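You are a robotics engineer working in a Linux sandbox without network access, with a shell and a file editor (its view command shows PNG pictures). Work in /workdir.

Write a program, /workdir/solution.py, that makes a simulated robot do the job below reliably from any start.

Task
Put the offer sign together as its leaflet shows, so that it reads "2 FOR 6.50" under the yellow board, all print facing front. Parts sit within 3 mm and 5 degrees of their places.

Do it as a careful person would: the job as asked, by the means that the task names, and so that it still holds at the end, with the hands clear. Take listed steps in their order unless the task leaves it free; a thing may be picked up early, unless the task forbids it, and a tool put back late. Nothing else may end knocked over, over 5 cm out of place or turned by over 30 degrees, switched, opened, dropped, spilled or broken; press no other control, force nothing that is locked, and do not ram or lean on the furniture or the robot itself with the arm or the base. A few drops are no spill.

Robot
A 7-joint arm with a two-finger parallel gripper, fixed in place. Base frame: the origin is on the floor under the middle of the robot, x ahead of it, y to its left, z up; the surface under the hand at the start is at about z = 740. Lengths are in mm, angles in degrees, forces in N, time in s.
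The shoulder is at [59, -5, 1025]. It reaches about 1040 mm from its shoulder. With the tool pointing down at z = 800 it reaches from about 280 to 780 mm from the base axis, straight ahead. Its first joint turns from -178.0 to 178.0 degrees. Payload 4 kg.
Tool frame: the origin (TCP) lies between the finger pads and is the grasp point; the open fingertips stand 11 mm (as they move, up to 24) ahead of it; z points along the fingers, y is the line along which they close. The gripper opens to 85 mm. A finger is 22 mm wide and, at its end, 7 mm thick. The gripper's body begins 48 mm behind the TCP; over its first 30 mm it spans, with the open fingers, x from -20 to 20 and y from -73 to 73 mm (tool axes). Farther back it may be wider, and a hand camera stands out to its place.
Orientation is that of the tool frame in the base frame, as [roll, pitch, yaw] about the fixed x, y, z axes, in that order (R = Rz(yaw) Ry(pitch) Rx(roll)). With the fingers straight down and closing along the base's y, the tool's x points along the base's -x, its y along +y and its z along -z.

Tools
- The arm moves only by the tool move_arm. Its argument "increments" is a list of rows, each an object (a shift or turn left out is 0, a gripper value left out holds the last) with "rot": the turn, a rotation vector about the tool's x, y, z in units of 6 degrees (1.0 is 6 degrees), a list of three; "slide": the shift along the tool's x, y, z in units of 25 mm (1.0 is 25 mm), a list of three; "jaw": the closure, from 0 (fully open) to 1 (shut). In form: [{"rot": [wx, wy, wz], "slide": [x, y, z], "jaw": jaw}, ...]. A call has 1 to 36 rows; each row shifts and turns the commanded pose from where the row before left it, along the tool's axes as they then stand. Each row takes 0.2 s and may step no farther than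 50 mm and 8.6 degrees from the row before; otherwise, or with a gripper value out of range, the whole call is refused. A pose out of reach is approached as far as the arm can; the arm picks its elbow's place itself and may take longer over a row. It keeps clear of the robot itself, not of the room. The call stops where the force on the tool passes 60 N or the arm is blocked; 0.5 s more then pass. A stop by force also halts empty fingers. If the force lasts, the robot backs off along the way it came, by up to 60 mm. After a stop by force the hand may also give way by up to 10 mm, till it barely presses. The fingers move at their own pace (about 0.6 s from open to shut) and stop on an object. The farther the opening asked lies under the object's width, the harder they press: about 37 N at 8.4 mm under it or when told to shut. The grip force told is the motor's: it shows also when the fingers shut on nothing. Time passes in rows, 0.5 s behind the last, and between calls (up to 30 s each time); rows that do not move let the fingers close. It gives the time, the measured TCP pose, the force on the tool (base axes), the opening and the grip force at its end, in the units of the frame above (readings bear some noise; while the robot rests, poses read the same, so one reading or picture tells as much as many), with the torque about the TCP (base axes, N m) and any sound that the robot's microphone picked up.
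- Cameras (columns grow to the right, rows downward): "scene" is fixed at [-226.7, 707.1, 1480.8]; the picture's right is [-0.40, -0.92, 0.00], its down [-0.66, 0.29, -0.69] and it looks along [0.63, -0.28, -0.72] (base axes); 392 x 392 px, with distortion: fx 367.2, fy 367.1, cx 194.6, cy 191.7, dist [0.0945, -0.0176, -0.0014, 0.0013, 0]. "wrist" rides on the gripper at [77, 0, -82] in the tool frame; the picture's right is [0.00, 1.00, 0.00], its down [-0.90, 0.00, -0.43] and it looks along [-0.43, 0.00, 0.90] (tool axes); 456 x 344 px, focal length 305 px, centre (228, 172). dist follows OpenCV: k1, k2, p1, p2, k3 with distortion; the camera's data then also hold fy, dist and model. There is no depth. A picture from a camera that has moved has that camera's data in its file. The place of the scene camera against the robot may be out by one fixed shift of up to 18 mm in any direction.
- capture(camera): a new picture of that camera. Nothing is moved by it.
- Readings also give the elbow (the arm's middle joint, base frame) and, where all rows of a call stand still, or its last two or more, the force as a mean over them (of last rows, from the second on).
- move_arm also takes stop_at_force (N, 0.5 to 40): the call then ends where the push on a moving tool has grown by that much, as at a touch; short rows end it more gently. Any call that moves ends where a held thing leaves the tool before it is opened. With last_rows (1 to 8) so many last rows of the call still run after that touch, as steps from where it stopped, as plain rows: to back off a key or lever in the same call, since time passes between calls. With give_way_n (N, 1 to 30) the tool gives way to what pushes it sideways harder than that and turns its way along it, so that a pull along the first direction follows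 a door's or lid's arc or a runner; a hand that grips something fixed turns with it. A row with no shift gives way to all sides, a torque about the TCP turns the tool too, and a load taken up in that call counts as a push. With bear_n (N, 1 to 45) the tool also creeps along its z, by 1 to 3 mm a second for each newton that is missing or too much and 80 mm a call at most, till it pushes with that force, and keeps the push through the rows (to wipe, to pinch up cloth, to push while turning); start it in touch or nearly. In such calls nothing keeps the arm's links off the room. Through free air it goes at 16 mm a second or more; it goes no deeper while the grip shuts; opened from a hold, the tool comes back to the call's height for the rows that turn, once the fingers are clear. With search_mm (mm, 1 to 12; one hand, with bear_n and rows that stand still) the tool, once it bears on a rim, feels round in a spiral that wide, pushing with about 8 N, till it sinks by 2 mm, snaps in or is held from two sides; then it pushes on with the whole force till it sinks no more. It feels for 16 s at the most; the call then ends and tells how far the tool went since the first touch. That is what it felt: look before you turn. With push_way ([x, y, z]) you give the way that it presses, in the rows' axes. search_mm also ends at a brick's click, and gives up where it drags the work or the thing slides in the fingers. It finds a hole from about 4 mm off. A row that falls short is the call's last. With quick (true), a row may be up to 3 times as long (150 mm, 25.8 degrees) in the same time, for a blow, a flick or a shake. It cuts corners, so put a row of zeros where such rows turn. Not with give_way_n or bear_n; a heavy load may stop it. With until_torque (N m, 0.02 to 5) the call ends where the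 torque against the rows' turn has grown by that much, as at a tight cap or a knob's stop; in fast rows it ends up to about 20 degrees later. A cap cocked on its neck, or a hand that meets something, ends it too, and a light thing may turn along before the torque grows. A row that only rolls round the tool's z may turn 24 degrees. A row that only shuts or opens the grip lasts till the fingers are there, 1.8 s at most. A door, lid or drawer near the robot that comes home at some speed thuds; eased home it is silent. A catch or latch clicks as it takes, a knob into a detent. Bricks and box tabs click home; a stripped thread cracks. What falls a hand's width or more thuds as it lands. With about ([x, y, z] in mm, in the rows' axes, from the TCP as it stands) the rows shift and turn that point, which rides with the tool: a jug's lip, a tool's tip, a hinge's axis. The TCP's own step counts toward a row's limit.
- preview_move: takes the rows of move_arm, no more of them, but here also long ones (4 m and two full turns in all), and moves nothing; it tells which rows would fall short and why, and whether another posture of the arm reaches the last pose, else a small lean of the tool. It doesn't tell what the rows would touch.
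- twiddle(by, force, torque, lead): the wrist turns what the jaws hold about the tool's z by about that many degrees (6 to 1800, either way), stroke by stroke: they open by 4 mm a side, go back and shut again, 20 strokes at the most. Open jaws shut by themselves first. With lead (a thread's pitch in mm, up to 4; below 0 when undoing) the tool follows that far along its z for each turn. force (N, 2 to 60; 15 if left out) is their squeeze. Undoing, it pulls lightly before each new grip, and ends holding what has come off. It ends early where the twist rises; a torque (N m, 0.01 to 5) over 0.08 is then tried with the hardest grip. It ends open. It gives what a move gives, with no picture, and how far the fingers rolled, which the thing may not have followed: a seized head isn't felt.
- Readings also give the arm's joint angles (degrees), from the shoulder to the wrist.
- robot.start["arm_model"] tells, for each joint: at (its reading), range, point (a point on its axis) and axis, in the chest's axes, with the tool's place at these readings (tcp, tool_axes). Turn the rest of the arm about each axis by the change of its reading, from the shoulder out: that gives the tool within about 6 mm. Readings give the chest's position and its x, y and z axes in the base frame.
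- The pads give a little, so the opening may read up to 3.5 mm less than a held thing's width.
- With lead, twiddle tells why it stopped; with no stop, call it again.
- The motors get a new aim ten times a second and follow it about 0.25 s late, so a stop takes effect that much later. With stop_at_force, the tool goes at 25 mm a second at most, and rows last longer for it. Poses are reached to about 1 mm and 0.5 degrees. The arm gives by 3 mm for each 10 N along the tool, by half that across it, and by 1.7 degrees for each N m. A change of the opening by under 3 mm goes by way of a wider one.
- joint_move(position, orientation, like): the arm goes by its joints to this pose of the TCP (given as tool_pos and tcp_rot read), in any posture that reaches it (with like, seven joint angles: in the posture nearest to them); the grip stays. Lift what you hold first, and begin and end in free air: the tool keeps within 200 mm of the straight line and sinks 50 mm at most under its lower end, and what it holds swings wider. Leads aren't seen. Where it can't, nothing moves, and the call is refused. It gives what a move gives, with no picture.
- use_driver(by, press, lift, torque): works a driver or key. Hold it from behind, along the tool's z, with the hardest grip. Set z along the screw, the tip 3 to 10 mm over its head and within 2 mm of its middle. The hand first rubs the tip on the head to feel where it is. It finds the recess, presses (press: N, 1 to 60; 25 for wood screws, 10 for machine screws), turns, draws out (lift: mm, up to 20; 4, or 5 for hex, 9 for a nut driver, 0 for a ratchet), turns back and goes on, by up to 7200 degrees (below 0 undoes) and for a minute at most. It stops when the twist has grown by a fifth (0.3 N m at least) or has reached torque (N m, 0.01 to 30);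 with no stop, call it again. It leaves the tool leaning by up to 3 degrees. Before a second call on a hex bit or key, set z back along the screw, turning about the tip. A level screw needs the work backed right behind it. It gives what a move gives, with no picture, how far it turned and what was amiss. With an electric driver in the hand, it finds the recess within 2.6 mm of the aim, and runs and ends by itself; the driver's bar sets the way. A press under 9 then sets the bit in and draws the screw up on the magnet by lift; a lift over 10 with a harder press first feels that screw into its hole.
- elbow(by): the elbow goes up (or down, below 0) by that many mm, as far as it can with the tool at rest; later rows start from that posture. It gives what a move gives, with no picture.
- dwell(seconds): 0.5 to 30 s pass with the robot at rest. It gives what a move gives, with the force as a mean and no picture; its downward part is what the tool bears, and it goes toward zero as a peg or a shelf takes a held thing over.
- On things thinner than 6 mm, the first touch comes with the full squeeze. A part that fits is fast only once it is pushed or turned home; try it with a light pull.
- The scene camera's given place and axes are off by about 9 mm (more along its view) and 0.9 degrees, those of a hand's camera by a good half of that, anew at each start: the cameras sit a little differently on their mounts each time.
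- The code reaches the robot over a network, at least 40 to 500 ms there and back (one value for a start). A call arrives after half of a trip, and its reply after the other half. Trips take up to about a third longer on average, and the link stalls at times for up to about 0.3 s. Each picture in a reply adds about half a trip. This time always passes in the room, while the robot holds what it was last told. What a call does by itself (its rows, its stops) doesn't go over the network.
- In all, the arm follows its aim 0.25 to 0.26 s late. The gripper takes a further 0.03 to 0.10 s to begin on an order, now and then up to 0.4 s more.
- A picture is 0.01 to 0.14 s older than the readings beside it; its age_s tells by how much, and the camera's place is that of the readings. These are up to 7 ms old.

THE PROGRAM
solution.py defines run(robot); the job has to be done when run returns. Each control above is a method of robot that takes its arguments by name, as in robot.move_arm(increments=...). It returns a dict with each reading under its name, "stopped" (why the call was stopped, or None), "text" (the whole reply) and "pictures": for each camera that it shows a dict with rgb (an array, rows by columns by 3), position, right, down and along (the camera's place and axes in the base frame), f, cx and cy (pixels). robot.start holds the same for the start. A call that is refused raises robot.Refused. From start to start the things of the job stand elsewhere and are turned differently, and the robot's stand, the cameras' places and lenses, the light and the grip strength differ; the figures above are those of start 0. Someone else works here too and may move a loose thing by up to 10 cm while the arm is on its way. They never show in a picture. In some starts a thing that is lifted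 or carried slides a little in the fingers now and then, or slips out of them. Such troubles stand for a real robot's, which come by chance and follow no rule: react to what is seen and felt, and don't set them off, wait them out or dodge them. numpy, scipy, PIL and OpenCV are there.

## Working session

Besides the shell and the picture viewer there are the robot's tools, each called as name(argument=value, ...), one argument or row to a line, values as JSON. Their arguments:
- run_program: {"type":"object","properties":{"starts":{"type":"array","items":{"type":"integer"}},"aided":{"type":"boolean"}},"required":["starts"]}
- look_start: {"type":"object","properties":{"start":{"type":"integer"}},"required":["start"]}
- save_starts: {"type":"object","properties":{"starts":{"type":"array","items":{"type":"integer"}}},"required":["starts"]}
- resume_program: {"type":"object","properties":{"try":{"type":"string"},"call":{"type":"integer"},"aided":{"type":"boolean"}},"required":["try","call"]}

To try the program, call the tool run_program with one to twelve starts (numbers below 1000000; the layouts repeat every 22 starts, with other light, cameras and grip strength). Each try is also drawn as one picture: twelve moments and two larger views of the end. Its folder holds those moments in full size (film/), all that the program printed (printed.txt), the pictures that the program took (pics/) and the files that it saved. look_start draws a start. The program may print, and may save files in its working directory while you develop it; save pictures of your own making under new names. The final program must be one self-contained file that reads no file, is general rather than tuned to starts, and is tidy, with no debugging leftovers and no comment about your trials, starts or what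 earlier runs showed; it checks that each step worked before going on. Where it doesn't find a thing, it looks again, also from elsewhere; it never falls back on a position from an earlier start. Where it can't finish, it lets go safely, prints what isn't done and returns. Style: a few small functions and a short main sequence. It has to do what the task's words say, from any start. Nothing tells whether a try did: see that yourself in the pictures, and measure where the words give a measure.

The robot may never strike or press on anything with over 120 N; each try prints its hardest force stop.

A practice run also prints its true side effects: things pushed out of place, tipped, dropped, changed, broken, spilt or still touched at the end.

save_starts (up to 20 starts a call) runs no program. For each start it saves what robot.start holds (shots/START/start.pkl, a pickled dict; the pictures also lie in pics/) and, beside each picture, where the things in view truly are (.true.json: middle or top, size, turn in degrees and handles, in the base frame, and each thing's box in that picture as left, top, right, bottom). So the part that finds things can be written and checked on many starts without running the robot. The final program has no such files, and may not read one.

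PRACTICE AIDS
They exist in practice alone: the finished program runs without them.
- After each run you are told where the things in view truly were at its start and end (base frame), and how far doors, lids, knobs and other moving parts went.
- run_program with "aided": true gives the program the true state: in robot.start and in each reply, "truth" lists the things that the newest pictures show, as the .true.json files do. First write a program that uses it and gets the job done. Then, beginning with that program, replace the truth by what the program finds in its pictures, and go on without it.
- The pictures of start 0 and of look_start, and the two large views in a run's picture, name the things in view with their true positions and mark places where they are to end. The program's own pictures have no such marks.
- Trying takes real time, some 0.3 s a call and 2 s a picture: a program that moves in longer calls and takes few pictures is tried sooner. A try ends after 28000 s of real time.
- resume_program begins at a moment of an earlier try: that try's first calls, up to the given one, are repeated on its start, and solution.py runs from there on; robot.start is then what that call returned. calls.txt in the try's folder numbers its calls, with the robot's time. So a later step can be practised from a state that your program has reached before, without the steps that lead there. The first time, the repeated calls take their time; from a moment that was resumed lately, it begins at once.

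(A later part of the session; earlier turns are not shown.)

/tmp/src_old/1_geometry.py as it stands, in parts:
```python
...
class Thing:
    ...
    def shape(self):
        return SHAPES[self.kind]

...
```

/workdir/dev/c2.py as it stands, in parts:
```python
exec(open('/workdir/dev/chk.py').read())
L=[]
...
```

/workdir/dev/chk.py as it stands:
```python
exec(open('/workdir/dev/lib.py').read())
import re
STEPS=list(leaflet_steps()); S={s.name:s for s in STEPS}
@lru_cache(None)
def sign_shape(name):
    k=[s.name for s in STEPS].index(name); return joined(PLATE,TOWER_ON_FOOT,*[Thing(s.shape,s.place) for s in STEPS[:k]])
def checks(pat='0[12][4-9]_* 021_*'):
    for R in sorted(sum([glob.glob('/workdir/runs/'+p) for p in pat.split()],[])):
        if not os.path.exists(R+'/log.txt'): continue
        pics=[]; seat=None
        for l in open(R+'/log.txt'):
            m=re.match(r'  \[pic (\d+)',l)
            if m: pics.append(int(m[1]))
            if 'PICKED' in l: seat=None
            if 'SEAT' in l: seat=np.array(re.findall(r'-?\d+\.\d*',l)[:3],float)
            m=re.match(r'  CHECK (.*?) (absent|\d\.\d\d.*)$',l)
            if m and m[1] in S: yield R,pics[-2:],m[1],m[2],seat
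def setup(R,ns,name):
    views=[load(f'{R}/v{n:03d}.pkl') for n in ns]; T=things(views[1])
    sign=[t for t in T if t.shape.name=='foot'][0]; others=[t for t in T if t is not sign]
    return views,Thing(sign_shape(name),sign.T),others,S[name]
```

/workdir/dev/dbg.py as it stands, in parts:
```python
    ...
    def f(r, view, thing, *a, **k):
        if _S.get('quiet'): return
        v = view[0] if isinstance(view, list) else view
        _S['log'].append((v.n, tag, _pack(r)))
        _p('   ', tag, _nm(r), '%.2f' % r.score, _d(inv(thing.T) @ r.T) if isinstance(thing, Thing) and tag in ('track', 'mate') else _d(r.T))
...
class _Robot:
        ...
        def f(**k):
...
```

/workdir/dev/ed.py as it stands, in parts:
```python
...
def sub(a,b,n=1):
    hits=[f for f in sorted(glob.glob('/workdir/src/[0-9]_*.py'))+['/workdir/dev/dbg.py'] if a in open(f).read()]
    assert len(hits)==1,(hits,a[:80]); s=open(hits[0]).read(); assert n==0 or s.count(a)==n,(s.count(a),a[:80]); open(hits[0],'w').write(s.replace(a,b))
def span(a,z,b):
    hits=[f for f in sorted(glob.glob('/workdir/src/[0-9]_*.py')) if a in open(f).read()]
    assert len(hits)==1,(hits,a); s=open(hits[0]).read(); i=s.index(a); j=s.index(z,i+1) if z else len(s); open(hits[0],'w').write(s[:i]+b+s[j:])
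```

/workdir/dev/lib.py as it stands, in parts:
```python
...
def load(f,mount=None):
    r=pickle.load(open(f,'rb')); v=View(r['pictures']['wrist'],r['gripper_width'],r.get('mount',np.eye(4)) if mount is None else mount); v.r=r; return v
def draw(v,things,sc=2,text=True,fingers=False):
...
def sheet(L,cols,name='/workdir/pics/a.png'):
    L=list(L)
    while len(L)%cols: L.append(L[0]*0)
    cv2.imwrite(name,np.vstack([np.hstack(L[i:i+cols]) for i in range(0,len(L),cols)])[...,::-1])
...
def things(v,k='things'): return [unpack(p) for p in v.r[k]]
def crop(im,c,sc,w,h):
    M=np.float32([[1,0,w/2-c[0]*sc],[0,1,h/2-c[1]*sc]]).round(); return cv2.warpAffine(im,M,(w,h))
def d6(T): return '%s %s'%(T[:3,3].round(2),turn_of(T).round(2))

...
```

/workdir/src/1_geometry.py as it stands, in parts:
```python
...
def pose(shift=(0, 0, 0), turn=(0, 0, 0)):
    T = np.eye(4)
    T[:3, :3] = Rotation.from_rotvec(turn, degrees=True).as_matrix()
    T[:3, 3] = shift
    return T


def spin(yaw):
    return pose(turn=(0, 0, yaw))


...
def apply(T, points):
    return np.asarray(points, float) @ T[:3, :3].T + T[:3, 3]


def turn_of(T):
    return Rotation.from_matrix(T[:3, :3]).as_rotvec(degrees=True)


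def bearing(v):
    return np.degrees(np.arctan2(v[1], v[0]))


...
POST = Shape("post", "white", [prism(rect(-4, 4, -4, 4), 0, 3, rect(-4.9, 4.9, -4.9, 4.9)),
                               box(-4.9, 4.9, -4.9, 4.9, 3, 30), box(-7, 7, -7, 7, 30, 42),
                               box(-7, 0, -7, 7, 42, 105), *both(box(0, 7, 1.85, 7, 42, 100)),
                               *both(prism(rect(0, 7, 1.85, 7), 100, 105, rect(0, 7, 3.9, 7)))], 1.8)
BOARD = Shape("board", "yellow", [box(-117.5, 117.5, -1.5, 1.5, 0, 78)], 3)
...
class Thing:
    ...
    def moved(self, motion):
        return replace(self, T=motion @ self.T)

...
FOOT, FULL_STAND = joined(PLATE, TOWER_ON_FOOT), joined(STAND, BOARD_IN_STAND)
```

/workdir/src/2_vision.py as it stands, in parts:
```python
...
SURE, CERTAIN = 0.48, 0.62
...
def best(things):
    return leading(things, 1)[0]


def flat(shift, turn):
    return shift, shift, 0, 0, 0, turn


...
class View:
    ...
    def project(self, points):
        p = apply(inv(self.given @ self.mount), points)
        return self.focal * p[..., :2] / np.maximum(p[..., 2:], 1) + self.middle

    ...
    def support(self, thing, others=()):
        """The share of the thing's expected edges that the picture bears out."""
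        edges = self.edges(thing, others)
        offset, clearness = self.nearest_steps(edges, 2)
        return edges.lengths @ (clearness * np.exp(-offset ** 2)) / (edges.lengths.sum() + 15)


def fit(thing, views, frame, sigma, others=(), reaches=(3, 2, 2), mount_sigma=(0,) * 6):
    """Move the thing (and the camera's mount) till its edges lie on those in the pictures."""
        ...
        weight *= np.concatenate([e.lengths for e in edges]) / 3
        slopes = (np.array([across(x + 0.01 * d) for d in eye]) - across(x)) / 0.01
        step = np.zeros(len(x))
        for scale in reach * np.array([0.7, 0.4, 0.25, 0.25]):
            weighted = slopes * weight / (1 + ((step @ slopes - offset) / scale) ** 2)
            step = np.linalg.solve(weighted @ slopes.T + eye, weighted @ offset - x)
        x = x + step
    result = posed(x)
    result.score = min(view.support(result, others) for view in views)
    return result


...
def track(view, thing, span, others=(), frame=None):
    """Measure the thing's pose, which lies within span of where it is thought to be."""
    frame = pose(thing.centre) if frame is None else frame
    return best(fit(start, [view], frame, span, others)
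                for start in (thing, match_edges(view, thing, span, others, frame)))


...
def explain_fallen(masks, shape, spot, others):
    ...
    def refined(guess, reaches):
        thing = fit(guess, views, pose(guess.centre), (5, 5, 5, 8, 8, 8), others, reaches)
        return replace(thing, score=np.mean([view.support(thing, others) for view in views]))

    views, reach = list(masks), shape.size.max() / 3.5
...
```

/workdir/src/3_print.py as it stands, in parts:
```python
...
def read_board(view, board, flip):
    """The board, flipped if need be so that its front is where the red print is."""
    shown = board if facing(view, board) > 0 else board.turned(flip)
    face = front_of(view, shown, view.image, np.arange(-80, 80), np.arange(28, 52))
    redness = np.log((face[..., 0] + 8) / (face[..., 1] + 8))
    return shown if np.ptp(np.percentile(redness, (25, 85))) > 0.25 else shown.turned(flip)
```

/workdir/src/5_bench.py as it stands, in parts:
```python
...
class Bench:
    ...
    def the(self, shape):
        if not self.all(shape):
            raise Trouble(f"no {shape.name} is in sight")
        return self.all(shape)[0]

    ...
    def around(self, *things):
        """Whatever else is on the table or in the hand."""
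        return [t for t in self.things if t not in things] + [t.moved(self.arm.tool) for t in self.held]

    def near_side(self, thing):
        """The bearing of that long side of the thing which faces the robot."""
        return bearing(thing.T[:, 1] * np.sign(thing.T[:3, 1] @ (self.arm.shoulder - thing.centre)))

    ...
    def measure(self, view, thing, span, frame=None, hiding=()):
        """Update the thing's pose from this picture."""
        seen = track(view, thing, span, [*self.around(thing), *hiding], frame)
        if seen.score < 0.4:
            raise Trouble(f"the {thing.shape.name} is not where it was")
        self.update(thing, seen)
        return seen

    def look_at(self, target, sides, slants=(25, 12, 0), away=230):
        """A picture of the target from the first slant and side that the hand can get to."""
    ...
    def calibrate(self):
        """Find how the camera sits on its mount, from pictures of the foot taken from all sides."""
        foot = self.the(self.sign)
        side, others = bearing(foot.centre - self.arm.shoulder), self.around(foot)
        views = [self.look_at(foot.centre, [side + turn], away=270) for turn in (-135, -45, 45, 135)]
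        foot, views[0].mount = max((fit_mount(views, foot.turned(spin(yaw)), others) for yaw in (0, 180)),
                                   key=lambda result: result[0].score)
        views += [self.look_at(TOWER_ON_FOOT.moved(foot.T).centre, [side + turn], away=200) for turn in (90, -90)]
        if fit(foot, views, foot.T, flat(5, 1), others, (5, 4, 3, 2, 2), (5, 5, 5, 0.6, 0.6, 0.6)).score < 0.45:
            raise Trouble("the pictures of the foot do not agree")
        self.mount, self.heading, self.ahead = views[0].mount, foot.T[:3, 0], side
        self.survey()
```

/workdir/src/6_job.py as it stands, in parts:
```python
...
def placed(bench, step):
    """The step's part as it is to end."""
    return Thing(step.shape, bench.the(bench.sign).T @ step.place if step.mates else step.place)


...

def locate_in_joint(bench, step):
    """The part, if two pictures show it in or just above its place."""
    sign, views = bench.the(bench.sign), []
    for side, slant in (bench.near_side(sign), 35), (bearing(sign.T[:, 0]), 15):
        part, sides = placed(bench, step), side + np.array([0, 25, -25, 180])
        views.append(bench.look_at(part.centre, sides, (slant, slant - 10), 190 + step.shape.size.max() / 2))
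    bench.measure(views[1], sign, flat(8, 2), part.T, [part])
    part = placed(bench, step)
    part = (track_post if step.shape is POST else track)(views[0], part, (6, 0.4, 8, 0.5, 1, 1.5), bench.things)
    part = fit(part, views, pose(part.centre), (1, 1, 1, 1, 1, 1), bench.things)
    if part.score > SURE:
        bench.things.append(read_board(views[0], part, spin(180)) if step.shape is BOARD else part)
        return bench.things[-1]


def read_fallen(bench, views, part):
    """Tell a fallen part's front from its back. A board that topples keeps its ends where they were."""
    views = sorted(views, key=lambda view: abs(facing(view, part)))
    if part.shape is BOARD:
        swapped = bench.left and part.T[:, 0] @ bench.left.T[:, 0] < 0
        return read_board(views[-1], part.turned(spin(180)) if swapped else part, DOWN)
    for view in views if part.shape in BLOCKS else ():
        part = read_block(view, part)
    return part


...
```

View /workdir/pics/a.png

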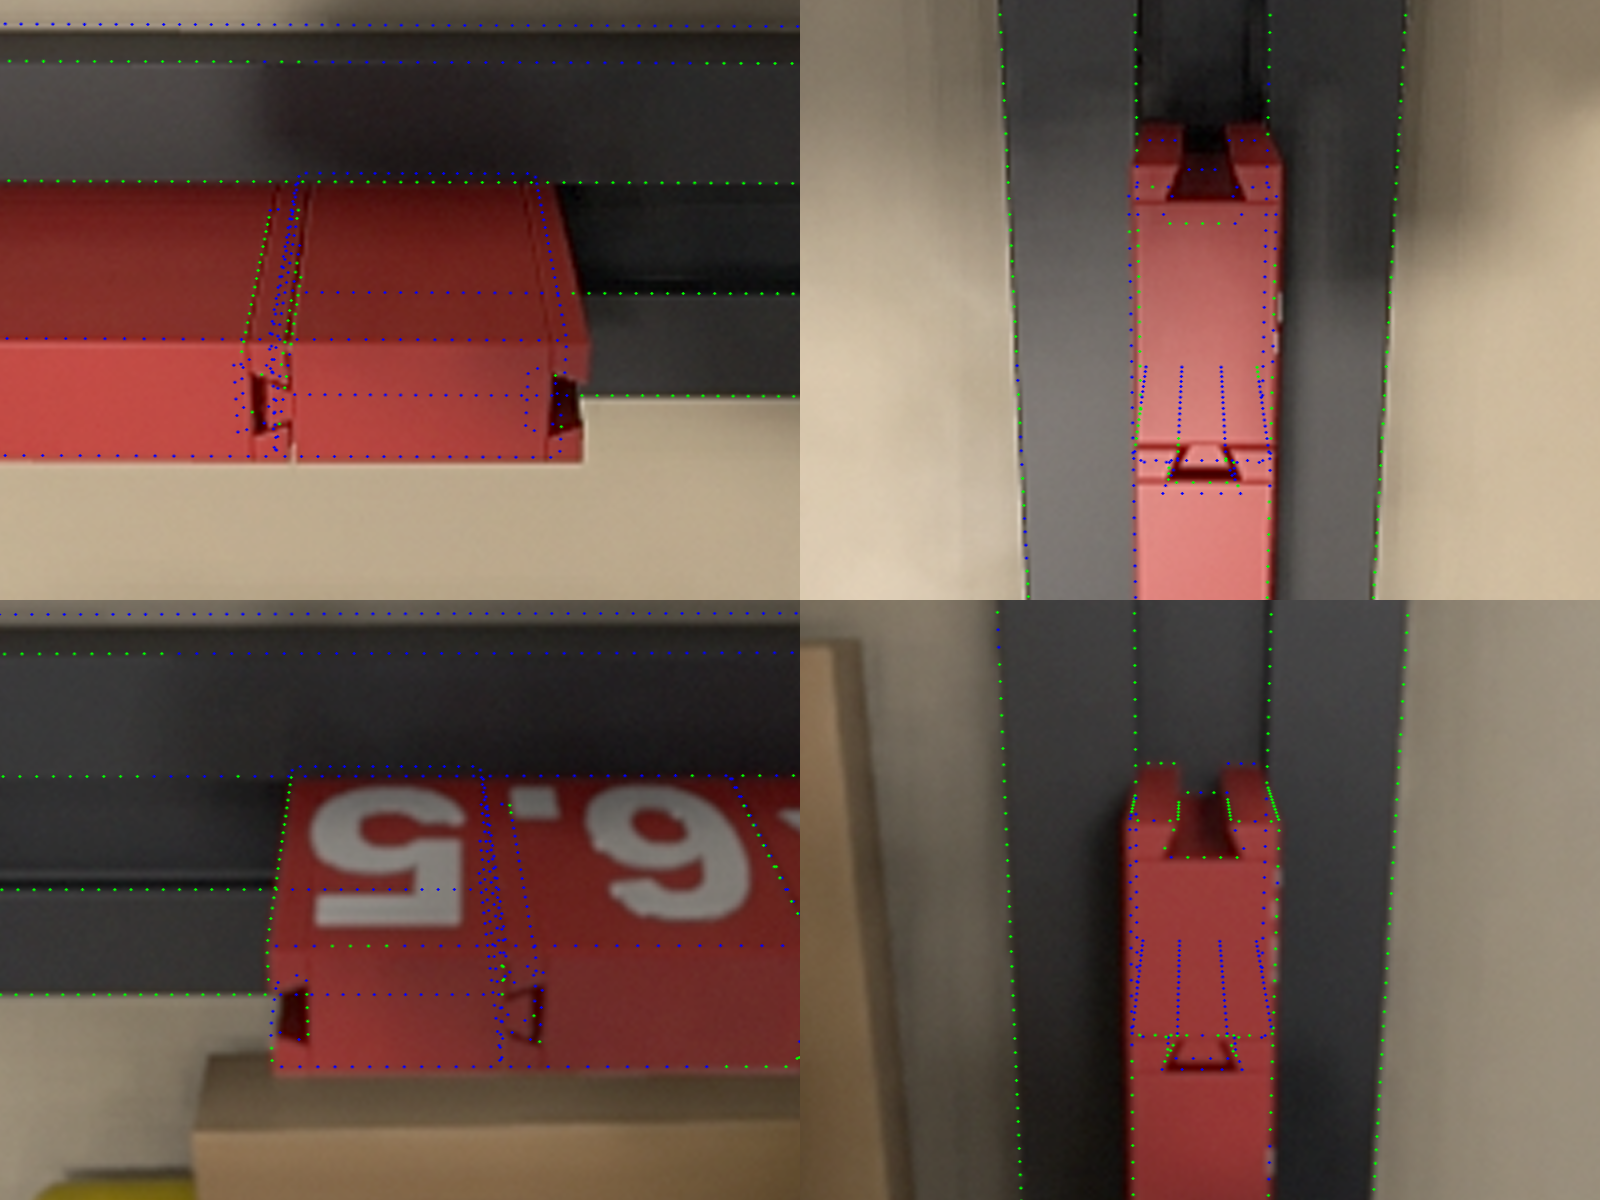

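```bash
cd /workdir && ls runs/024_start234 | grep -v "^v" ; sed -n 95,150p runs/024_start234/log.txt | cut -c1-190; grep -h "CHECK\|SEAT" runs/024_start234/log.txt
```

```text
calls.txt
fallen052.pkl
fallen056.pkl
fallen073.pkl
film
film.png
fits.pkl
log.txt
pics
printed.txt
solution.py
STEP FOR call 109
  [pic 37 call 111 t=283] q [ 104.   41.   61.  108.  -38.   60. -114.]
    explain block58 0.74 [238.8 422.9 740. ] [ 0.  0. 22.]
    read_block FOR 0.74 [238.8 422.9 740. ] [ 0.  0. 22.]
  PLAN FOR [238.8 422.9 740. ] [ 0.  0. 22.] w22 c1.0 -> insert joint 0
  elbow [  85.   31.   29.  107.  -16.   50. -136.] 
  [pic 38 call 116 t=298] q [ 37.  45. -50. 100.  42.  55.  99.]
    track FOR 0.68 [-0.3 -0.4  0. ] [0.  0.  0.2]
  move True {'stop_at_force': 4} err [-1.  -0.3  0.5] [ 0.2 -0.  -0.3] F [-0.1, 0.8, 0.1] Tq [0.01, -0.06, 0.0] w 40.1  call 117
  move True {'stop_at_force': 15} err [-0.6 -0.7 -0. ] [ 0.1 -0.  -0.1] F [0.9, 0.4, -0.1] Tq [0.01, -0.03, 0.0] w 22.1  call 119
  PICKED FOR grasp [-0.  -0.  43.8] [  0. 180.   0.] skew [0. 0. 0.] [-0. -0.  0.] w 22.1 45.0
  elbow [ 61.  37.  -9. 101.   8.  43. 128.] 
  [pic 39 call 123 t=319] q [ 93.  55.  53.  70. -43.  75. -97.]
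    track FOR 0.74 [-1.7  0.2  2.3] [-0.  -0.4 -0. ]
    track foot 0.74 [-0.5  0.4  0. ] [ 0.   0.  -0.1]
    shift [ 0.03 -0.1   0.  ]
  move True {'step': 3, 'stop_at_force': 4} err [-0.2 -0.  -0.2] [ 0.   0.1 -0.2] F [-0.4, -0.2, 0.5] Tq [-0.01, 0.01, 0.01] w 22.1  call 125
  move True {'step': 1.2, 'stop_at_force': 4} err [ 0.7  0.3 -0.9] [ 0.   0.1 -0.2] F [0.4, -0.5, -0.8] Tq [-0.01, 0.01, 0.02] w 22.1  call 126
  move True {'step': 4, 'stop_at_force': 10} err [ 0.7 -0.2 -0.3] [ 0.   0.1 -0.2] F [-0.1, -0.6, 0.3] Tq [-0.02, -0.01, 0.0] w 22.1  call 127
  move False {'step': 1.2, 'stop_at_force': 8} err [ 0.9  0.3 -8.5] [ 0.  -0.1  0.2] F [0.2, -1.1, 0.1] Tq [-0.02, 0.02, 0.0] w 22.1 stopped in row 10: touch call 128
  move False {'step': 0.8, 'stop_at_force': 12} err [ 0.1 -0.  -8.6] [-0.1 -0.2 -0.1] F [-0.4, -2.0, 0.8] Tq [-0.02, 0.04, -0.01] w 22.1 stopped in row 27: touch call 129
  move False {'step': 0.8, 'stop_at_force': 12} err [ 0.   0.  -8.5] [ 0.1 -0.2 -0.1] F [0.4, -1.1, 0.2] Tq [-0.01, 0.0, 0.03] w 22.1 stopped in row 32: touch call 130
  SEAT [ 0.2 -0.1  2.5] [-0.1 -0.2  0.1]
  elbow [  77.   49.   15.   69.  -12.   64. -116.] 
  [pic 40 call 137 t=364] q [ 46.  54. -53.  74.  39.  74. 117.]
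  elbow [ 64.  44. -14.  75.   7.  65. 139.] 
  [pic 41 call 140 t=370] q [ 69.  42.   7.  73. -13.  62.  68.]
    track foot 0.79 [ 0.4 -0.5  0. ] [0.  0.  0.2]
    track block58 0.83 [1.1 1.  2.7] [-0.3  0.3 -0.4]
  CHECK FOR 0.73 [ 1.7 -0.6  0.7] [-0.4  0.3 -0.2]
DONE FOR
STEP 6. call 140
  PLAN 6. [343.7 325.1 740. ] [  0.   0. -35.] w22 c1.0 -> insert joint 0
  [pic 42 call 143 t=376] q [ 53.  32.   6. 107.  -5.  42. 101.]
    track 6. 0.71 [-0.2 -0.5  0. ] [0.  0.  0.7]
  move True {'stop_at_force': 4} err [ 0.   0.2 -0.4] [-0.1 -0.1  0.1] F [-0.2, 0.8, -0.5] Tq [0.03, 0.03, -0.02] w 40.4  call 144
  move True {'stop_at_force': 15} err [-0.  -0.1  0.5] [-0.1 -0.1  0. ] F [-0.5, -0.4, -1.3] Tq [-0.03, 0.0, 0.0] w 21.9  call 146
  PICKED 6. grasp [-0.  -0.  43.8] [  0. 180.   0.] skew [-0. -0.  0.] [ 0. -0. -0.] w 21.9 44.5
  [pic 43 call 149 t=393] q [  94.   58.   52.   61.  -43.   78. -104.]
    track 6. 0.73 [-1.6  0.2  1.8] [-0.2 -0.1 -0.2]
    track foot 0.85 [-0.2  0.6  0. ] [0. 0. 0.]
    shift [-0.01 -0.07  0.  ]
  move True {'step': 3, 'stop_at_force': 4} err [-0.  -0.8 -0. ] [ 0.2 -0.1 -0.1] F [-0.1, -1.3, 1.0] Tq [0.02, -0.03, -0.05] w 21.9  call 151
  move False {'step': 1.2, 'stop_at_force': 4} err [ -0.4  -0.7 -13.9] [ 0.2  0.  -0.1] F [0.5, 0.8, 0.7] Tq [-0.03, -0.01, -0.02] w 21.9 stopped in row 4: touch call 152
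  elbow [  84.   52.   24.   60.  -20.   71. -116.] 
  [pic 44 call 156 t=405] q [  84.   52.   24.   60.  -20.   71. -116.]
    track 6. 0.75 [-0.1 -0.1  0.2] [-0.1 -0.1 -0.1]
    track foot 0.81 [ 0.1 -0.   0. ] [ 0.  0. -0.]
    shift [-0.   -0.08  0.  ]
  move True {'step': 3, 'stop_at_force': 4} err [-0.4  0.2  0.6] [-0.1 -0.   0. ] F [-0.3, -0.6, -0.1] Tq [-0.01, 0.03, -0.03] w 21.9  call 158
  move True {'step': 1.2, 'stop_at_force': 4} err [ 0.6 -0.  -0.7] [-0.1 -0.   0. ] F [-0.3, -0.2, -0.8] Tq [0.02, 0.01, 0.01] w 21.9  call 159
  move True {'step': 4, 'stop_at_force': 10} err [0.2 0.3 0.2] [0.  0.1 0. ] F [0.3, -0.3, 0.1] Tq [0.02, -0.03, 0.02] w 21.9  call 160
  move False {'step': 1.2, 'stop_at_force': 8} err [ 0.2  0.2 -8. ] [-0.1 -0.   0. ] F [0.1, -1.2, 0.5] Tq [0.0, -0.02, 0.01] w 21.9 stopped in row 12: touch call 161
  SEAT [-0.2  0.2  2. ] [ 0.1 -0.  -0. ]
  [pic 45 call 167 t=435] q [ 56.  55. -42.  66.  31.  74. 121.]
  elbow [ 65.  50. -21.  66.  14.  70. 132.] 
  SEAT [-0.2  0.1  2.1] [ 0.1 -0.2 -0.1]
  CHECK 2 0.70 [ 0.8 -0.3  0.8] [-0.1  0.2 -0.8]
  SEAT [ 0.2 -0.1  2.5] [-0.1 -0.2  0.1]
  CHECK FOR 0.73 [ 1.7 -0.6  0.7] [-0.4  0.3 -0.2]
  SEAT [-0.2  0.2  2. ] [ 0.1 -0.  -0. ]
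  CHECK 6. absent
  CHECK 6. absent
  CHECK 6. absent
  SEAT [0.3 0.2 2.3] [ 0.1 -0.2 -0. ]
  CHECK 5 0.68 [ 0.9 -0.6  0.8] [0.  0.2 0.1]
  SEAT [-0.1 -0.3  2.2] [0.  0.  0.1]
  CHECK 0 0.76 [ 0.2 -0.9  0.3] [-0.9  0.3  0.1]
  SEAT [ 35.5 121.   -9.9] [ -0.4  -0.4 -66.2]
  SEAT [-0.1  0.3  1.8] [-0.   0.1  0. ]
  CHECK end piece 0.64 [1.2 0.2 0.5] [0.2 0.1 0.1]
  SEAT [-0.9  0.5  0.8] [ 0.2  0.5 -0.1]
  CHECK left post 0.70 [-0.3 -0.3  0.9] [0.1 0.3 0.2]
  SEAT [0.8 0.3 0. ] [-0.  -0.1  0.1]
  CHECK right post 0.75 [-0.2  0.5  1. ] [ 0.1 -0.2  0.6]
  SEAT [ 0.1  0.4 -0.1] [ 0.   0.1 -0.1]
  CHECK board 0.67 [-1.2 -3.7 -2.3] [-0.2  0.2 -0.2]
  SEAT [-0.8 -0.  -2.5] [ 0.   0.2 -0. ]
  CHECK board 0.65 [-2.5 -4.1 -2.2] [-0.2  0.2 -0.1]
  SEAT [-0.4  0.6 -2.5] [0.1 0.2 0. ]
  CHECK board 0.93 [-0.6 -0.9  1.3] [-0.5  0.2 -0.1]
```

```bash
cd /workdir && cat > dev/c1.py <<'EOF'
exec(open('/workdir/dev/chk.py').read())
out=[]
part_i=int(sys.argv[1])
def both_views(part,views,others):
    def refined(guess):
        thing = fit(guess, views, pose(guess.centre), (2*(part.shape is not BOARD), 1, 2, 1, 1, 1), others, (4, 3, 2))
        return replace(thing, score=np.mean([view.support(thing, others) for view in views]))
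    starts=[replace(part,T=part.T@pose((x,0,z),(0,0,yaw))) for x,z in ((0,0),(2,0),(-2,0),(0,4),(0,8)) for yaw in ((0,90,180,270) if part.shape is POST else [0]) if not (x and part.shape is BOARD)]
    return best(map(refined,starts))
for k,(R,ns,name,res,seat) in enumerate(checks('01[89]_* 02[14]_*')):
    if k%2!=part_i: continue
    views,sign,others,step=setup(R,ns,name)
    part=Thing(step.shape,sign.T@step.place)
    sign=track(views[1],sign,flat(8,2),others+[part],part.T)
    part=Thing(step.shape,sign.T@step.place)
    kk=[s.name for s in STEPS].index(name)
    seated=[Thing(s.shape,sign.T@s.place) for s in STEPS[:kk+1]]
    foot=fit(Thing(FOOT,sign.T),views,part.T,flat(2,1),others+seated,(4,3,2))
    f0=fit(Thing(FOOT,sign.T),views[:1],part.T,flat(2,1),others+seated,(4,3,2))
    f1=fit(Thing(FOOT,sign.T),views[1:],part.T,flat(2,1),others+seated,(4,3,2))
    row=dict(R=R[-12:],ns=ns,name=name,res=res,seat=seat,foot=[(inv(sign.T)@f.T@step.place-step.place)[:2,3] for f in (foot,f0,f1)],fs=foot.score,fT=foot.T)
    sign=replace(sign,T=foot.T)
    nominal=Thing(step.shape,sign.T@step.place); th=others+[sign]
    p=both_views(nominal,views,th)
    row['p']=(p.score,sign.T[:3,:3].T@(p.centre-nominal.centre),turn_of(inv(nominal.T)@p.T))
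    out.append(row)
pickle.dump(out,open(f'/tmp/c1_{part_i}.pkl','wb'))
EOF
(time python3 dev/c1.py 0) 2>&1 | tail -5 & (python3 dev/c1.py 1 | tail -5); wait
cat > /tmp/s1.py <<'EOF'
exec(open('/workdir/dev/lib.py').read())
rows=sorted(sum([pickle.load(open(f'/tmp/c1_{i}.pkl','rb')) for i in (0,1)],[]),key=lambda r:(r['R'],r['ns']))
pres=[r for r in rows if r['seat'] is not None and norm(r['seat'])<8]
ab=[r for r in rows if not(r['seat'] is not None and norm(r['seat'])<8)]
print('present',np.sort([r['p'][0] for r in pres])[:12]); print('absent',[(r['R'],r['ns'][0],r['name'],round(r['p'][0],2),r['p'][1].round(1)) for r in sorted(ab,key=lambda r:-r['p'][0])[:6]])
for R in sorted({r['R'] for r in pres}):
    rr=[r for r in pres if r['R']==R]
    print(R,'x',np.array([r['p'][1][0] for r in rr]).round(1),'footx',np.array([(inv(rr[0]['fT'])@r['fT'])[0,3] for r in rr]).round(1))
D=np.array([np.r_[r['p'][1],r['p'][2]] for r in pres]); print(D.mean(0),D.std(0),abs(D).max(0))
print([(r['R'],r['ns'][0],r['name'],r['p'][1].round(1)) for r in pres if norm(r['p'][1])>2.2])
F=np.array([r['foot'] for r in pres]); print(F.mean(0),F.std(0),(F[:,1]-F[:,2]).std(0))
EOF
python3 /tmp/s1.py
```

```text
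real	0m36.639s
user	0m35.965s
sys	0m0.348s
present [0.58 0.59 0.59 0.59 0.59 0.59 0.59 0.6  0.6  0.61 0.61 0.63]
absent [('019_start210', 167, 'board', np.float64(0.56), array([ 0.4, -0.4,  8.6])), ('019_start210', 169, 'board', np.float64(0.55), array([-0.4,  0.4,  6.8])), ('018_start200', 98, 'FOR', np.float64(0.38), array([0. , 0.5, 5.5])), ('018_start200', 66, 'FOR', np.float64(0.33), array([0.2, 0.4, 4.8])), ('021_start228', 142, 'end piece', np.float64(0.33), array([ 0.6,  0.2, 10. ])), ('019_start208', 62, 'end piece', np.float64(0.32), array([-0.5, -0.5,  0.9]))]
018_start200 x [-0.] footx [-0.]
018_start203 x [-0.1 -0.1 -0.3 -0.7 -1.1 -1.2] footx [-0.  -0.3 -0.5  0.1  0.2 -0.3]
018_start205 x [ 0. -0.] footx [ 0.  -0.2]
019_start207 x [ 0.3 -0.2 -0.3 -0.8 -1.6 -1.1] footx [-0.  -0.2 -0.5  0.   0.3 -0.5]
019_start208 x [ 0.1  0.   0.1 -1.  -1.1 -1.2 -0.2 -2.1  0.1] footx [-0.   0.2  0.3  0.7  0.4  0.2  0.6  2.   0.6]
019_start210 x [-0.  -0.4 -1.1 -1.4 -1.6 -1.2 -0.1 -1.9] footx [ 0.   0.2  0.6  0.4  0.3 -0.3  0.   0.3]
021_start220 x [-0.  -0.1  0.1 -1.  -1.1] footx [ 0.  -0.1  0.   0.3  0.2]
021_start222 x [ 0.3  0.5  0.1 -0.5  0.1  0.1 -0.1  1.5  1.8] footx [ 0.  -0.1 -0.1  0.2  0.1  0.2  0.2 -0.4 -0.1]
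021_start224 x [-0.2  0.  -0.1 -0.  -0.3  0.3 -0.5 -1.7 -0.7] footx [ 0.   0.3  0.4  0.5  0.5 -0.1  0.3 -0.1  0.8]
021_start226 x [-0.1  0.7  0.9  1.2  1.5 -0.  -0.   0.2 -0.6] footx [ 0.   0.2  0.   0.3  0.2 -0.3  0.2 -0.5  0. ]
021_start228 x [ 0.1  0.4  0.7  0.7 -0.   0.3 -0.2 -0.4 -0.2] footx [-0.  -0.1 -0.2 -0.1 -0.2 -0.1 -0.1 -0.2 -0.3]
021_start229 x [-0.1  0.4 -0.5 -0.7 -1.3 -1.2  0.1 -0.5  0.2] footx [-0.  -0.2 -0.2 -0.1 -0.  -0.4  0.2 -0.5 -0.2]
021_start230 x [ 0.3  0.3 -0.7 -0.2  0.2] footx [0.  0.  0.4 0.2 0.2]
021_start231 x [ 0.1 -0.  -0.7 -1.3 -1.5] footx [-0.   0.1 -0.1  0.1  0.2]
024_start232 x [-0.1  0.7 -0.1 -1.2 -1.4 -1.1 -0.2 -1.  -0.4] footx [-0.   0.1  0.2  0.1  0.3 -0.3  0.1  0.3  0.3]
024_start233 x [ 0.2  0.2  0.2 -0.3 -0.6 -1.3  0.2 -1.5  0.1] footx [-0.  -0.4 -0.7  0.1  0.2 -0.1  0.1 -0.  -0.3]
024_start234 x [ 0.8  1.8  3.3  3.1  3.2  0.7  0.2  1.   0.4 -0.2  0.5  1.   1. ] footx [ 0.  -0.3 -1.5 -1.4 -1.3  1.5  2.2  1.8  1.2  1.1  0.7  0.7  0.9]
024_start235 x [-0.1  0.8  1.3  1.2  1.3  0.7 -0.1 -0.   0. ] footx [ 0.  -0.2 -0.1  0.5  0.6  0.5  0.4  0.   0.1]
024_start236 x [ 0.1 -0.1 -0.7 -1.1 -1.5 -1.6  0.1 -1.1  0.6  0.6] footx [ 0.  -0.2  0.   0.1  0.1 -0.  -0.1  0.1  0.1  0.2]
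024_start237 x [ 0.   0.6 -0.7 -1.3 -1.5 -0.6 -0.  -2.2 -0.4 -0.4] footx [-0.   0.   0.1  0.   0.2 -0.8  0.2  0.3  0.1  0.2]
024_start238 x [ 0.2  0.5 -0.1 -0.3 -0.3 -0.2 -0.3 -0.4 -1.  -1.  -1.1 -0.1 -0.8  0.1] footx [ 0.  -0.4  0.3  0.3  0.1  0.1  0.2  0.4  0.   0.  -0.6 -0.   0.1  0.1]
024_start239 x [ 0.3 -0.3 -0.8 -1.3 -1.5 -1.6 -0.2 -1.6  0.3] footx [-0.  -0.  -0.1  0.2  0.   0.1  0.1  1.2  0.3]
024_start240 x [-0.  -0.  -0.6 -1.2 -1.5 -1.2  0.  -2.1 -0.5] footx [ 0.  -0.6 -0.3  0.1  0.1 -0.5 -0.1  1.2 -0.3]
024_start241 x [-0.1  0.1  0.3 -0.8 -1.4 -0.7 -0.  -0.5 -0.  -0.5 -0.6] footx [ 0.  -0.1 -0.1  0.3 -0.1 -0.7 -0.2 -0.  -0.3 -0.2 -0.2]
[-0.23 -0.07  0.55  0.08  0.02  0.02] [0.87 0.39 0.45 0.56 0.15 0.25] [3.3  1.35 1.81 2.17 0.57 0.68]
[('019_start208', 119, 'right post', array([-2.1,  0.1,  0.9])), ('024_start234', 45, '6.', array([ 3.3, -0.6,  0.5])), ('024_start234', 47, '6.', array([ 3.1, -0.8,  0.3])), ('024_start234', 68, '6.', array([ 3.2, -0.8,  0.6])), ('024_start237', 112, 'right post', array([-2.2,  0.1,  0.8]))]
[[0.33 0.04]
 [0.38 0.18]
 [0.32 0.03]] [[0.5  0.14]
 [0.63 0.5 ]
 [0.72 0.08]] [0.66 0.52]
```

```bash
cd /workdir && cat > /tmp/e.py <<'EOF'
exec(open('dev/ed.py').read())
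sub('''    result.score = min(view.support(result, others) for view in views)
''','''    result.score = np.mean([view.support(result, others) for view in views])
''')
sub('''        thing = fit(guess, views, pose(guess.centre), (5, 5, 5, 8, 8, 8), others, reaches)
        return replace(thing, score=np.mean([view.support(thing, others) for view in views]))
''','''        return fit(guess, views, pose(guess.centre), (5, 5, 5, 8, 8, 8), others, reaches)
''')
sub('''        if fit(foot, views, foot.T, flat(5, 1), others, (5, 4, 3, 2, 2), (5, 5, 5, 0.6, 0.6, 0.6)).score < 0.45:
''','''        foot = fit(foot, views, foot.T, flat(5, 1), others, (5, 4, 3, 2, 2), (5, 5, 5, 0.6, 0.6, 0.6))
        if min(view.support(foot, others) for view in views) < 0.45:
''')
span('def locate_in_joint(','def read_fallen(','''def locate_in_joint(bench, step):
    """The part, if two pictures show it in or just above its place. The foot is measured afresh on the way."""
    sign, part, views = bench.the(bench.sign), placed(bench, step), []
    for side, slant in (bench.near_side(sign), 35), (bearing(sign.T[:, 0]), 15):
        sides = side + np.array([0, 25, -25, 180])
        views.append(bench.look_at(part.centre, sides, (slant, slant - 10), 190 + step.shape.size.max() / 2))
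    sign = bench.measure(views[1], sign, flat(8, 2), part.T, [part])
    others = [*bench.around(sign), *[t.moved(sign.T) for t in bench.seated[1:]], placed(bench, step)]
    sign.T = fit(Thing(FOOT, sign.T), views, part.T, flat(2, 1), others, (4, 3, 2)).T
    place, play = placed(bench, step).T, 2 * (step.shape is not BOARD)
    guesses = [Thing(step.shape, place @ pose((x, 0, z), (0, 0, yaw)))
               for x, z in [(0, 0), (play, 0), (-play, 0), (0, 4), (0, 8)]
               for yaw in range(0, 360, 90 if step.shape is POST else 360)]
    part = best(fit(guess, views, place @ pose(step.shape.centre), (play, 1, 2, 1, 1, 1), bench.things, (4, 3, 2))
                for guess in guesses)
    if part.score > SURE:
        bench.things.append(read_board(views[0], part, spin(180)) if step.shape is BOARD else part)
        return bench.things[-1]


''')
EOF
cat dev/ed.py; python3 /tmp/e.py; cat > dev/c3.py <<'EOF'
exec(open('/workdir/dev/chk.py').read())
L=[]
for k,(R,ns,name,res,seat) in enumerate(checks('01[89]_* 02[14]_*')):
    if name!='board' or seat is None: continue
    views,sign,others,step=setup(R,ns,name)
    part=Thing(step.shape,sign.T@step.place)
    sign=track(views[1],sign,flat(8,2),others+[part],part.T)
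    seated=[Thing(s.shape,sign.T@s.place) for s in STEPS]
    sign.T=fit(Thing(FOOT,sign.T),views,part.T,flat(2,1),others+seated,(4,3,2)).T
    place=sign.T@step.place; o=[]
    for play in (0,2):
        p=best(fit(Thing(BOARD,place@pose((x,0,z))),views,place@pose(BOARD.centre),(play,1,2,1,1,1),others+[sign],(4,3,2)) for x,z in [(0,0),(play,0),(-play,0),(0,4),(0,8)])
        o.append('%.2f %s'%(p.score,d6(pose(-BOARD.centre)@inv(place)@p.T@pose(BOARD.centre))))
    print(R[-12:],ns,seat,*o)
    if '236' in R:
        for x in (-117,117): L.append(crop(draw(views[0],[p],5,False),views[0].project(apply(p.T,(x,0,50))),5,500,500))
sheet(L,2)
EOF
python3 dev/c3.py
```

```text
import glob
def sub(a,b,n=1):
    hits=[f for f in sorted(glob.glob('/workdir/src/[0-9]_*.py'))+['/workdir/dev/dbg.py'] if a in open(f).read()]
    assert len(hits)==1,(hits,a[:80]); s=open(hits[0]).read(); assert n==0 or s.count(a)==n,(s.count(a),a[:80]); open(hits[0],'w').write(s.replace(a,b))
def span(a,z,b):
    hits=[f for f in sorted(glob.glob('/workdir/src/[0-9]_*.py')) if a in open(f).read()]
    assert len(hits)==1,(hits,a); s=open(hits[0]).read(); i=s.index(a); j=s.index(z,i+1) if z else len(s); open(hits[0],'w').write(s[:i]+b+s[j:])
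019_start208 [152, 153] [ 0.1 -0.1 -1.4] 0.85 [ 0.   -0.11  1.27] [ 0.2 -0.2 -0.1] 0.85 [-0.58 -0.11  1.27] [ 0.2  -0.19 -0.1 ]
019_start210 [167, 168] [ 0.1  2.2 19.9] 0.56 [-0.04 -0.43  8.56] [-0.23 -0.3   0.13] 0.56 [-1.87 -0.45  8.7 ] [-0.28 -0.51  0.12]
019_start210 [169, 170] [ 0.1  2.2 19.9] 0.55 [-0.02  0.42  6.86] [ 0.86 -0.18  0.05] 0.55 [-1.33  0.47  5.96] [ 1.02 -0.69  0.03]
021_start222 [80, 81] [ 0.7 -0.7 -0.1] 0.94 [-0.   -1.04  0.44] [-0.42  0.19 -0.11] 0.94 [-0.62 -1.04  0.44] [-0.42  0.19 -0.11]
021_start224 [82, 83] [ 0.1  0.2 -0. ] 0.90 [-0.    0.4   0.41] [ 0.57 -0.01 -0.25] 0.90 [0.48 0.42 0.36] [ 0.57 -0.02 -0.25]
021_start226 [94, 95] [-0.1  0.5 -0.1] 0.82 [0.   0.69 1.35] [-0.23  0.1  -0.12] 0.82 [-0.87  0.7   1.35] [-0.23  0.13 -0.13]
021_start228 [165, 166] [-0.9  0.1  3. ] 0.83 [-0.    0.29  0.44] [-0.14 -0.13  0.11] 0.84 [-1.32  0.29  0.45] [-0.15 -0.12  0.11]
021_start229 [102, 103] [-0.5 -0.   0.1] 0.91 [ 0.   -0.24  0.27] [0.23 0.11 0.26] 0.92 [ 0.23 -0.24  0.27] [0.23 0.11 0.26]
024_start232 [73, 74] [-0.2  0.8  0. ] 0.91 [0.   0.36 0.77] [ 0.41 -0.02  0.07] 0.91 [-0.3   0.36  0.77] [ 0.41 -0.02  0.07]
024_start233 [79, 80] [-0.6 -0.2 -0. ] 0.90 [-0.   -0.07  1.06] [ 0.37 -0.01 -0.01] 0.90 [-0.61 -0.07  1.06] [ 0.37 -0.01 -0.02]
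024_start234 [108, 109] [ 0.1  0.4 -0.1] 0.94 [ 0.   -0.37  1.64] [-0.51  0.16 -0.5 ] 0.95 [ 0.66 -0.38  1.63] [-0.51  0.16 -0.5 ]
024_start234 [112, 113] [-0.8 -0.  -2.5] 0.94 [ 0.   -0.72  1.74] [-0.58  0.27 -0.4 ] 0.95 [ 0.38 -0.72  1.74] [-0.58  0.27 -0.4 ]
024_start234 [116, 117] [-0.4  0.6 -2.5] 0.94 [-0.   -0.71  1.28] [-0.52  0.17 -0.34] 0.95 [-0.38 -0.71  1.28] [-0.52  0.18 -0.34]
024_start235 [85, 86] [ 0.2  0.3 -0.1] 0.91 [ 0.   -0.01  0.93] [-0.45  0.11 -0.22] 0.91 [-0.17 -0.01  0.93] [-0.45  0.11 -0.22]
024_start236 [70, 71] [0.4 1.  0.1] 0.94 [0.   0.67 0.69] [ 0.72 -0.14  0.2 ] 0.94 [0.38 0.68 0.69] [ 0.72 -0.13  0.2 ]
024_start236 [74, 75] [-0.3  0.9 -3.2] 0.94 [0.   0.69 0.93] [ 0.72 -0.1   0.08] 0.94 [2.3  0.69 0.93] [ 0.72 -0.09  0.08]
024_start237 [117, 118] [-0.1  0.5  0.1] 0.88 [0.   0.51 0.84] [ 0.56 -0.01  0.2 ] 0.88 [-0.58  0.51  0.85] [ 0.57 -0.01  0.2 ]
024_start237 [126, 127] [ 1.6  0.6 -0.1] 0.89 [0.   0.43 1.23] [ 0.76 -0.15  0.05] 0.89 [-1.03  0.43  1.23] [ 0.76 -0.17  0.05]
024_start238 [146, 147] [-0.6  0.2 -0.1] 0.85 [-0.   -0.1   1.08] [ 0.3  -0.13 -0.26] 0.86 [-1.41 -0.09  1.08] [ 0.3  -0.12 -0.26]
024_start239 [77, 78] [-0.2 -0.1  0.2] 0.86 [-0.   -0.26  1.05] [ 0.08  0.02 -0.05] 0.86 [-0.24 -0.26  1.05] [ 0.08  0.02 -0.05]
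024_start240 [78, 79] [0.1 0.5 0.1] 0.89 [0.01 0.48 0.52] [ 0.38  0.11 -0.02] 0.89 [-0.17  0.48  0.49] [ 0.38  0.11 -0.02]
024_start241 [76, 77] [ 1.2 -0.2 -0.1] 0.94 [0.   0.03 0.18] [0.66 0.13 0.06] 0.94 [1.02 0.03 0.17] [0.66 0.13 0.06]
024_start241 [80, 81] [-0.3  0.9 -3.6] 0.92 [0.   0.57 0.92] [ 0.71  0.01 -0.09] 0.92 [-0.73  0.57  0.93] [ 0.71  0.02 -0.08]
024_start241 [87, 88] [ 2.1  0.8 -2.8] 0.91 [-0.    0.69  0.53] [0.7  0.11 0.08] 0.91 [-1.05  0.68  0.53] [0.7  0.12 0.08]
```

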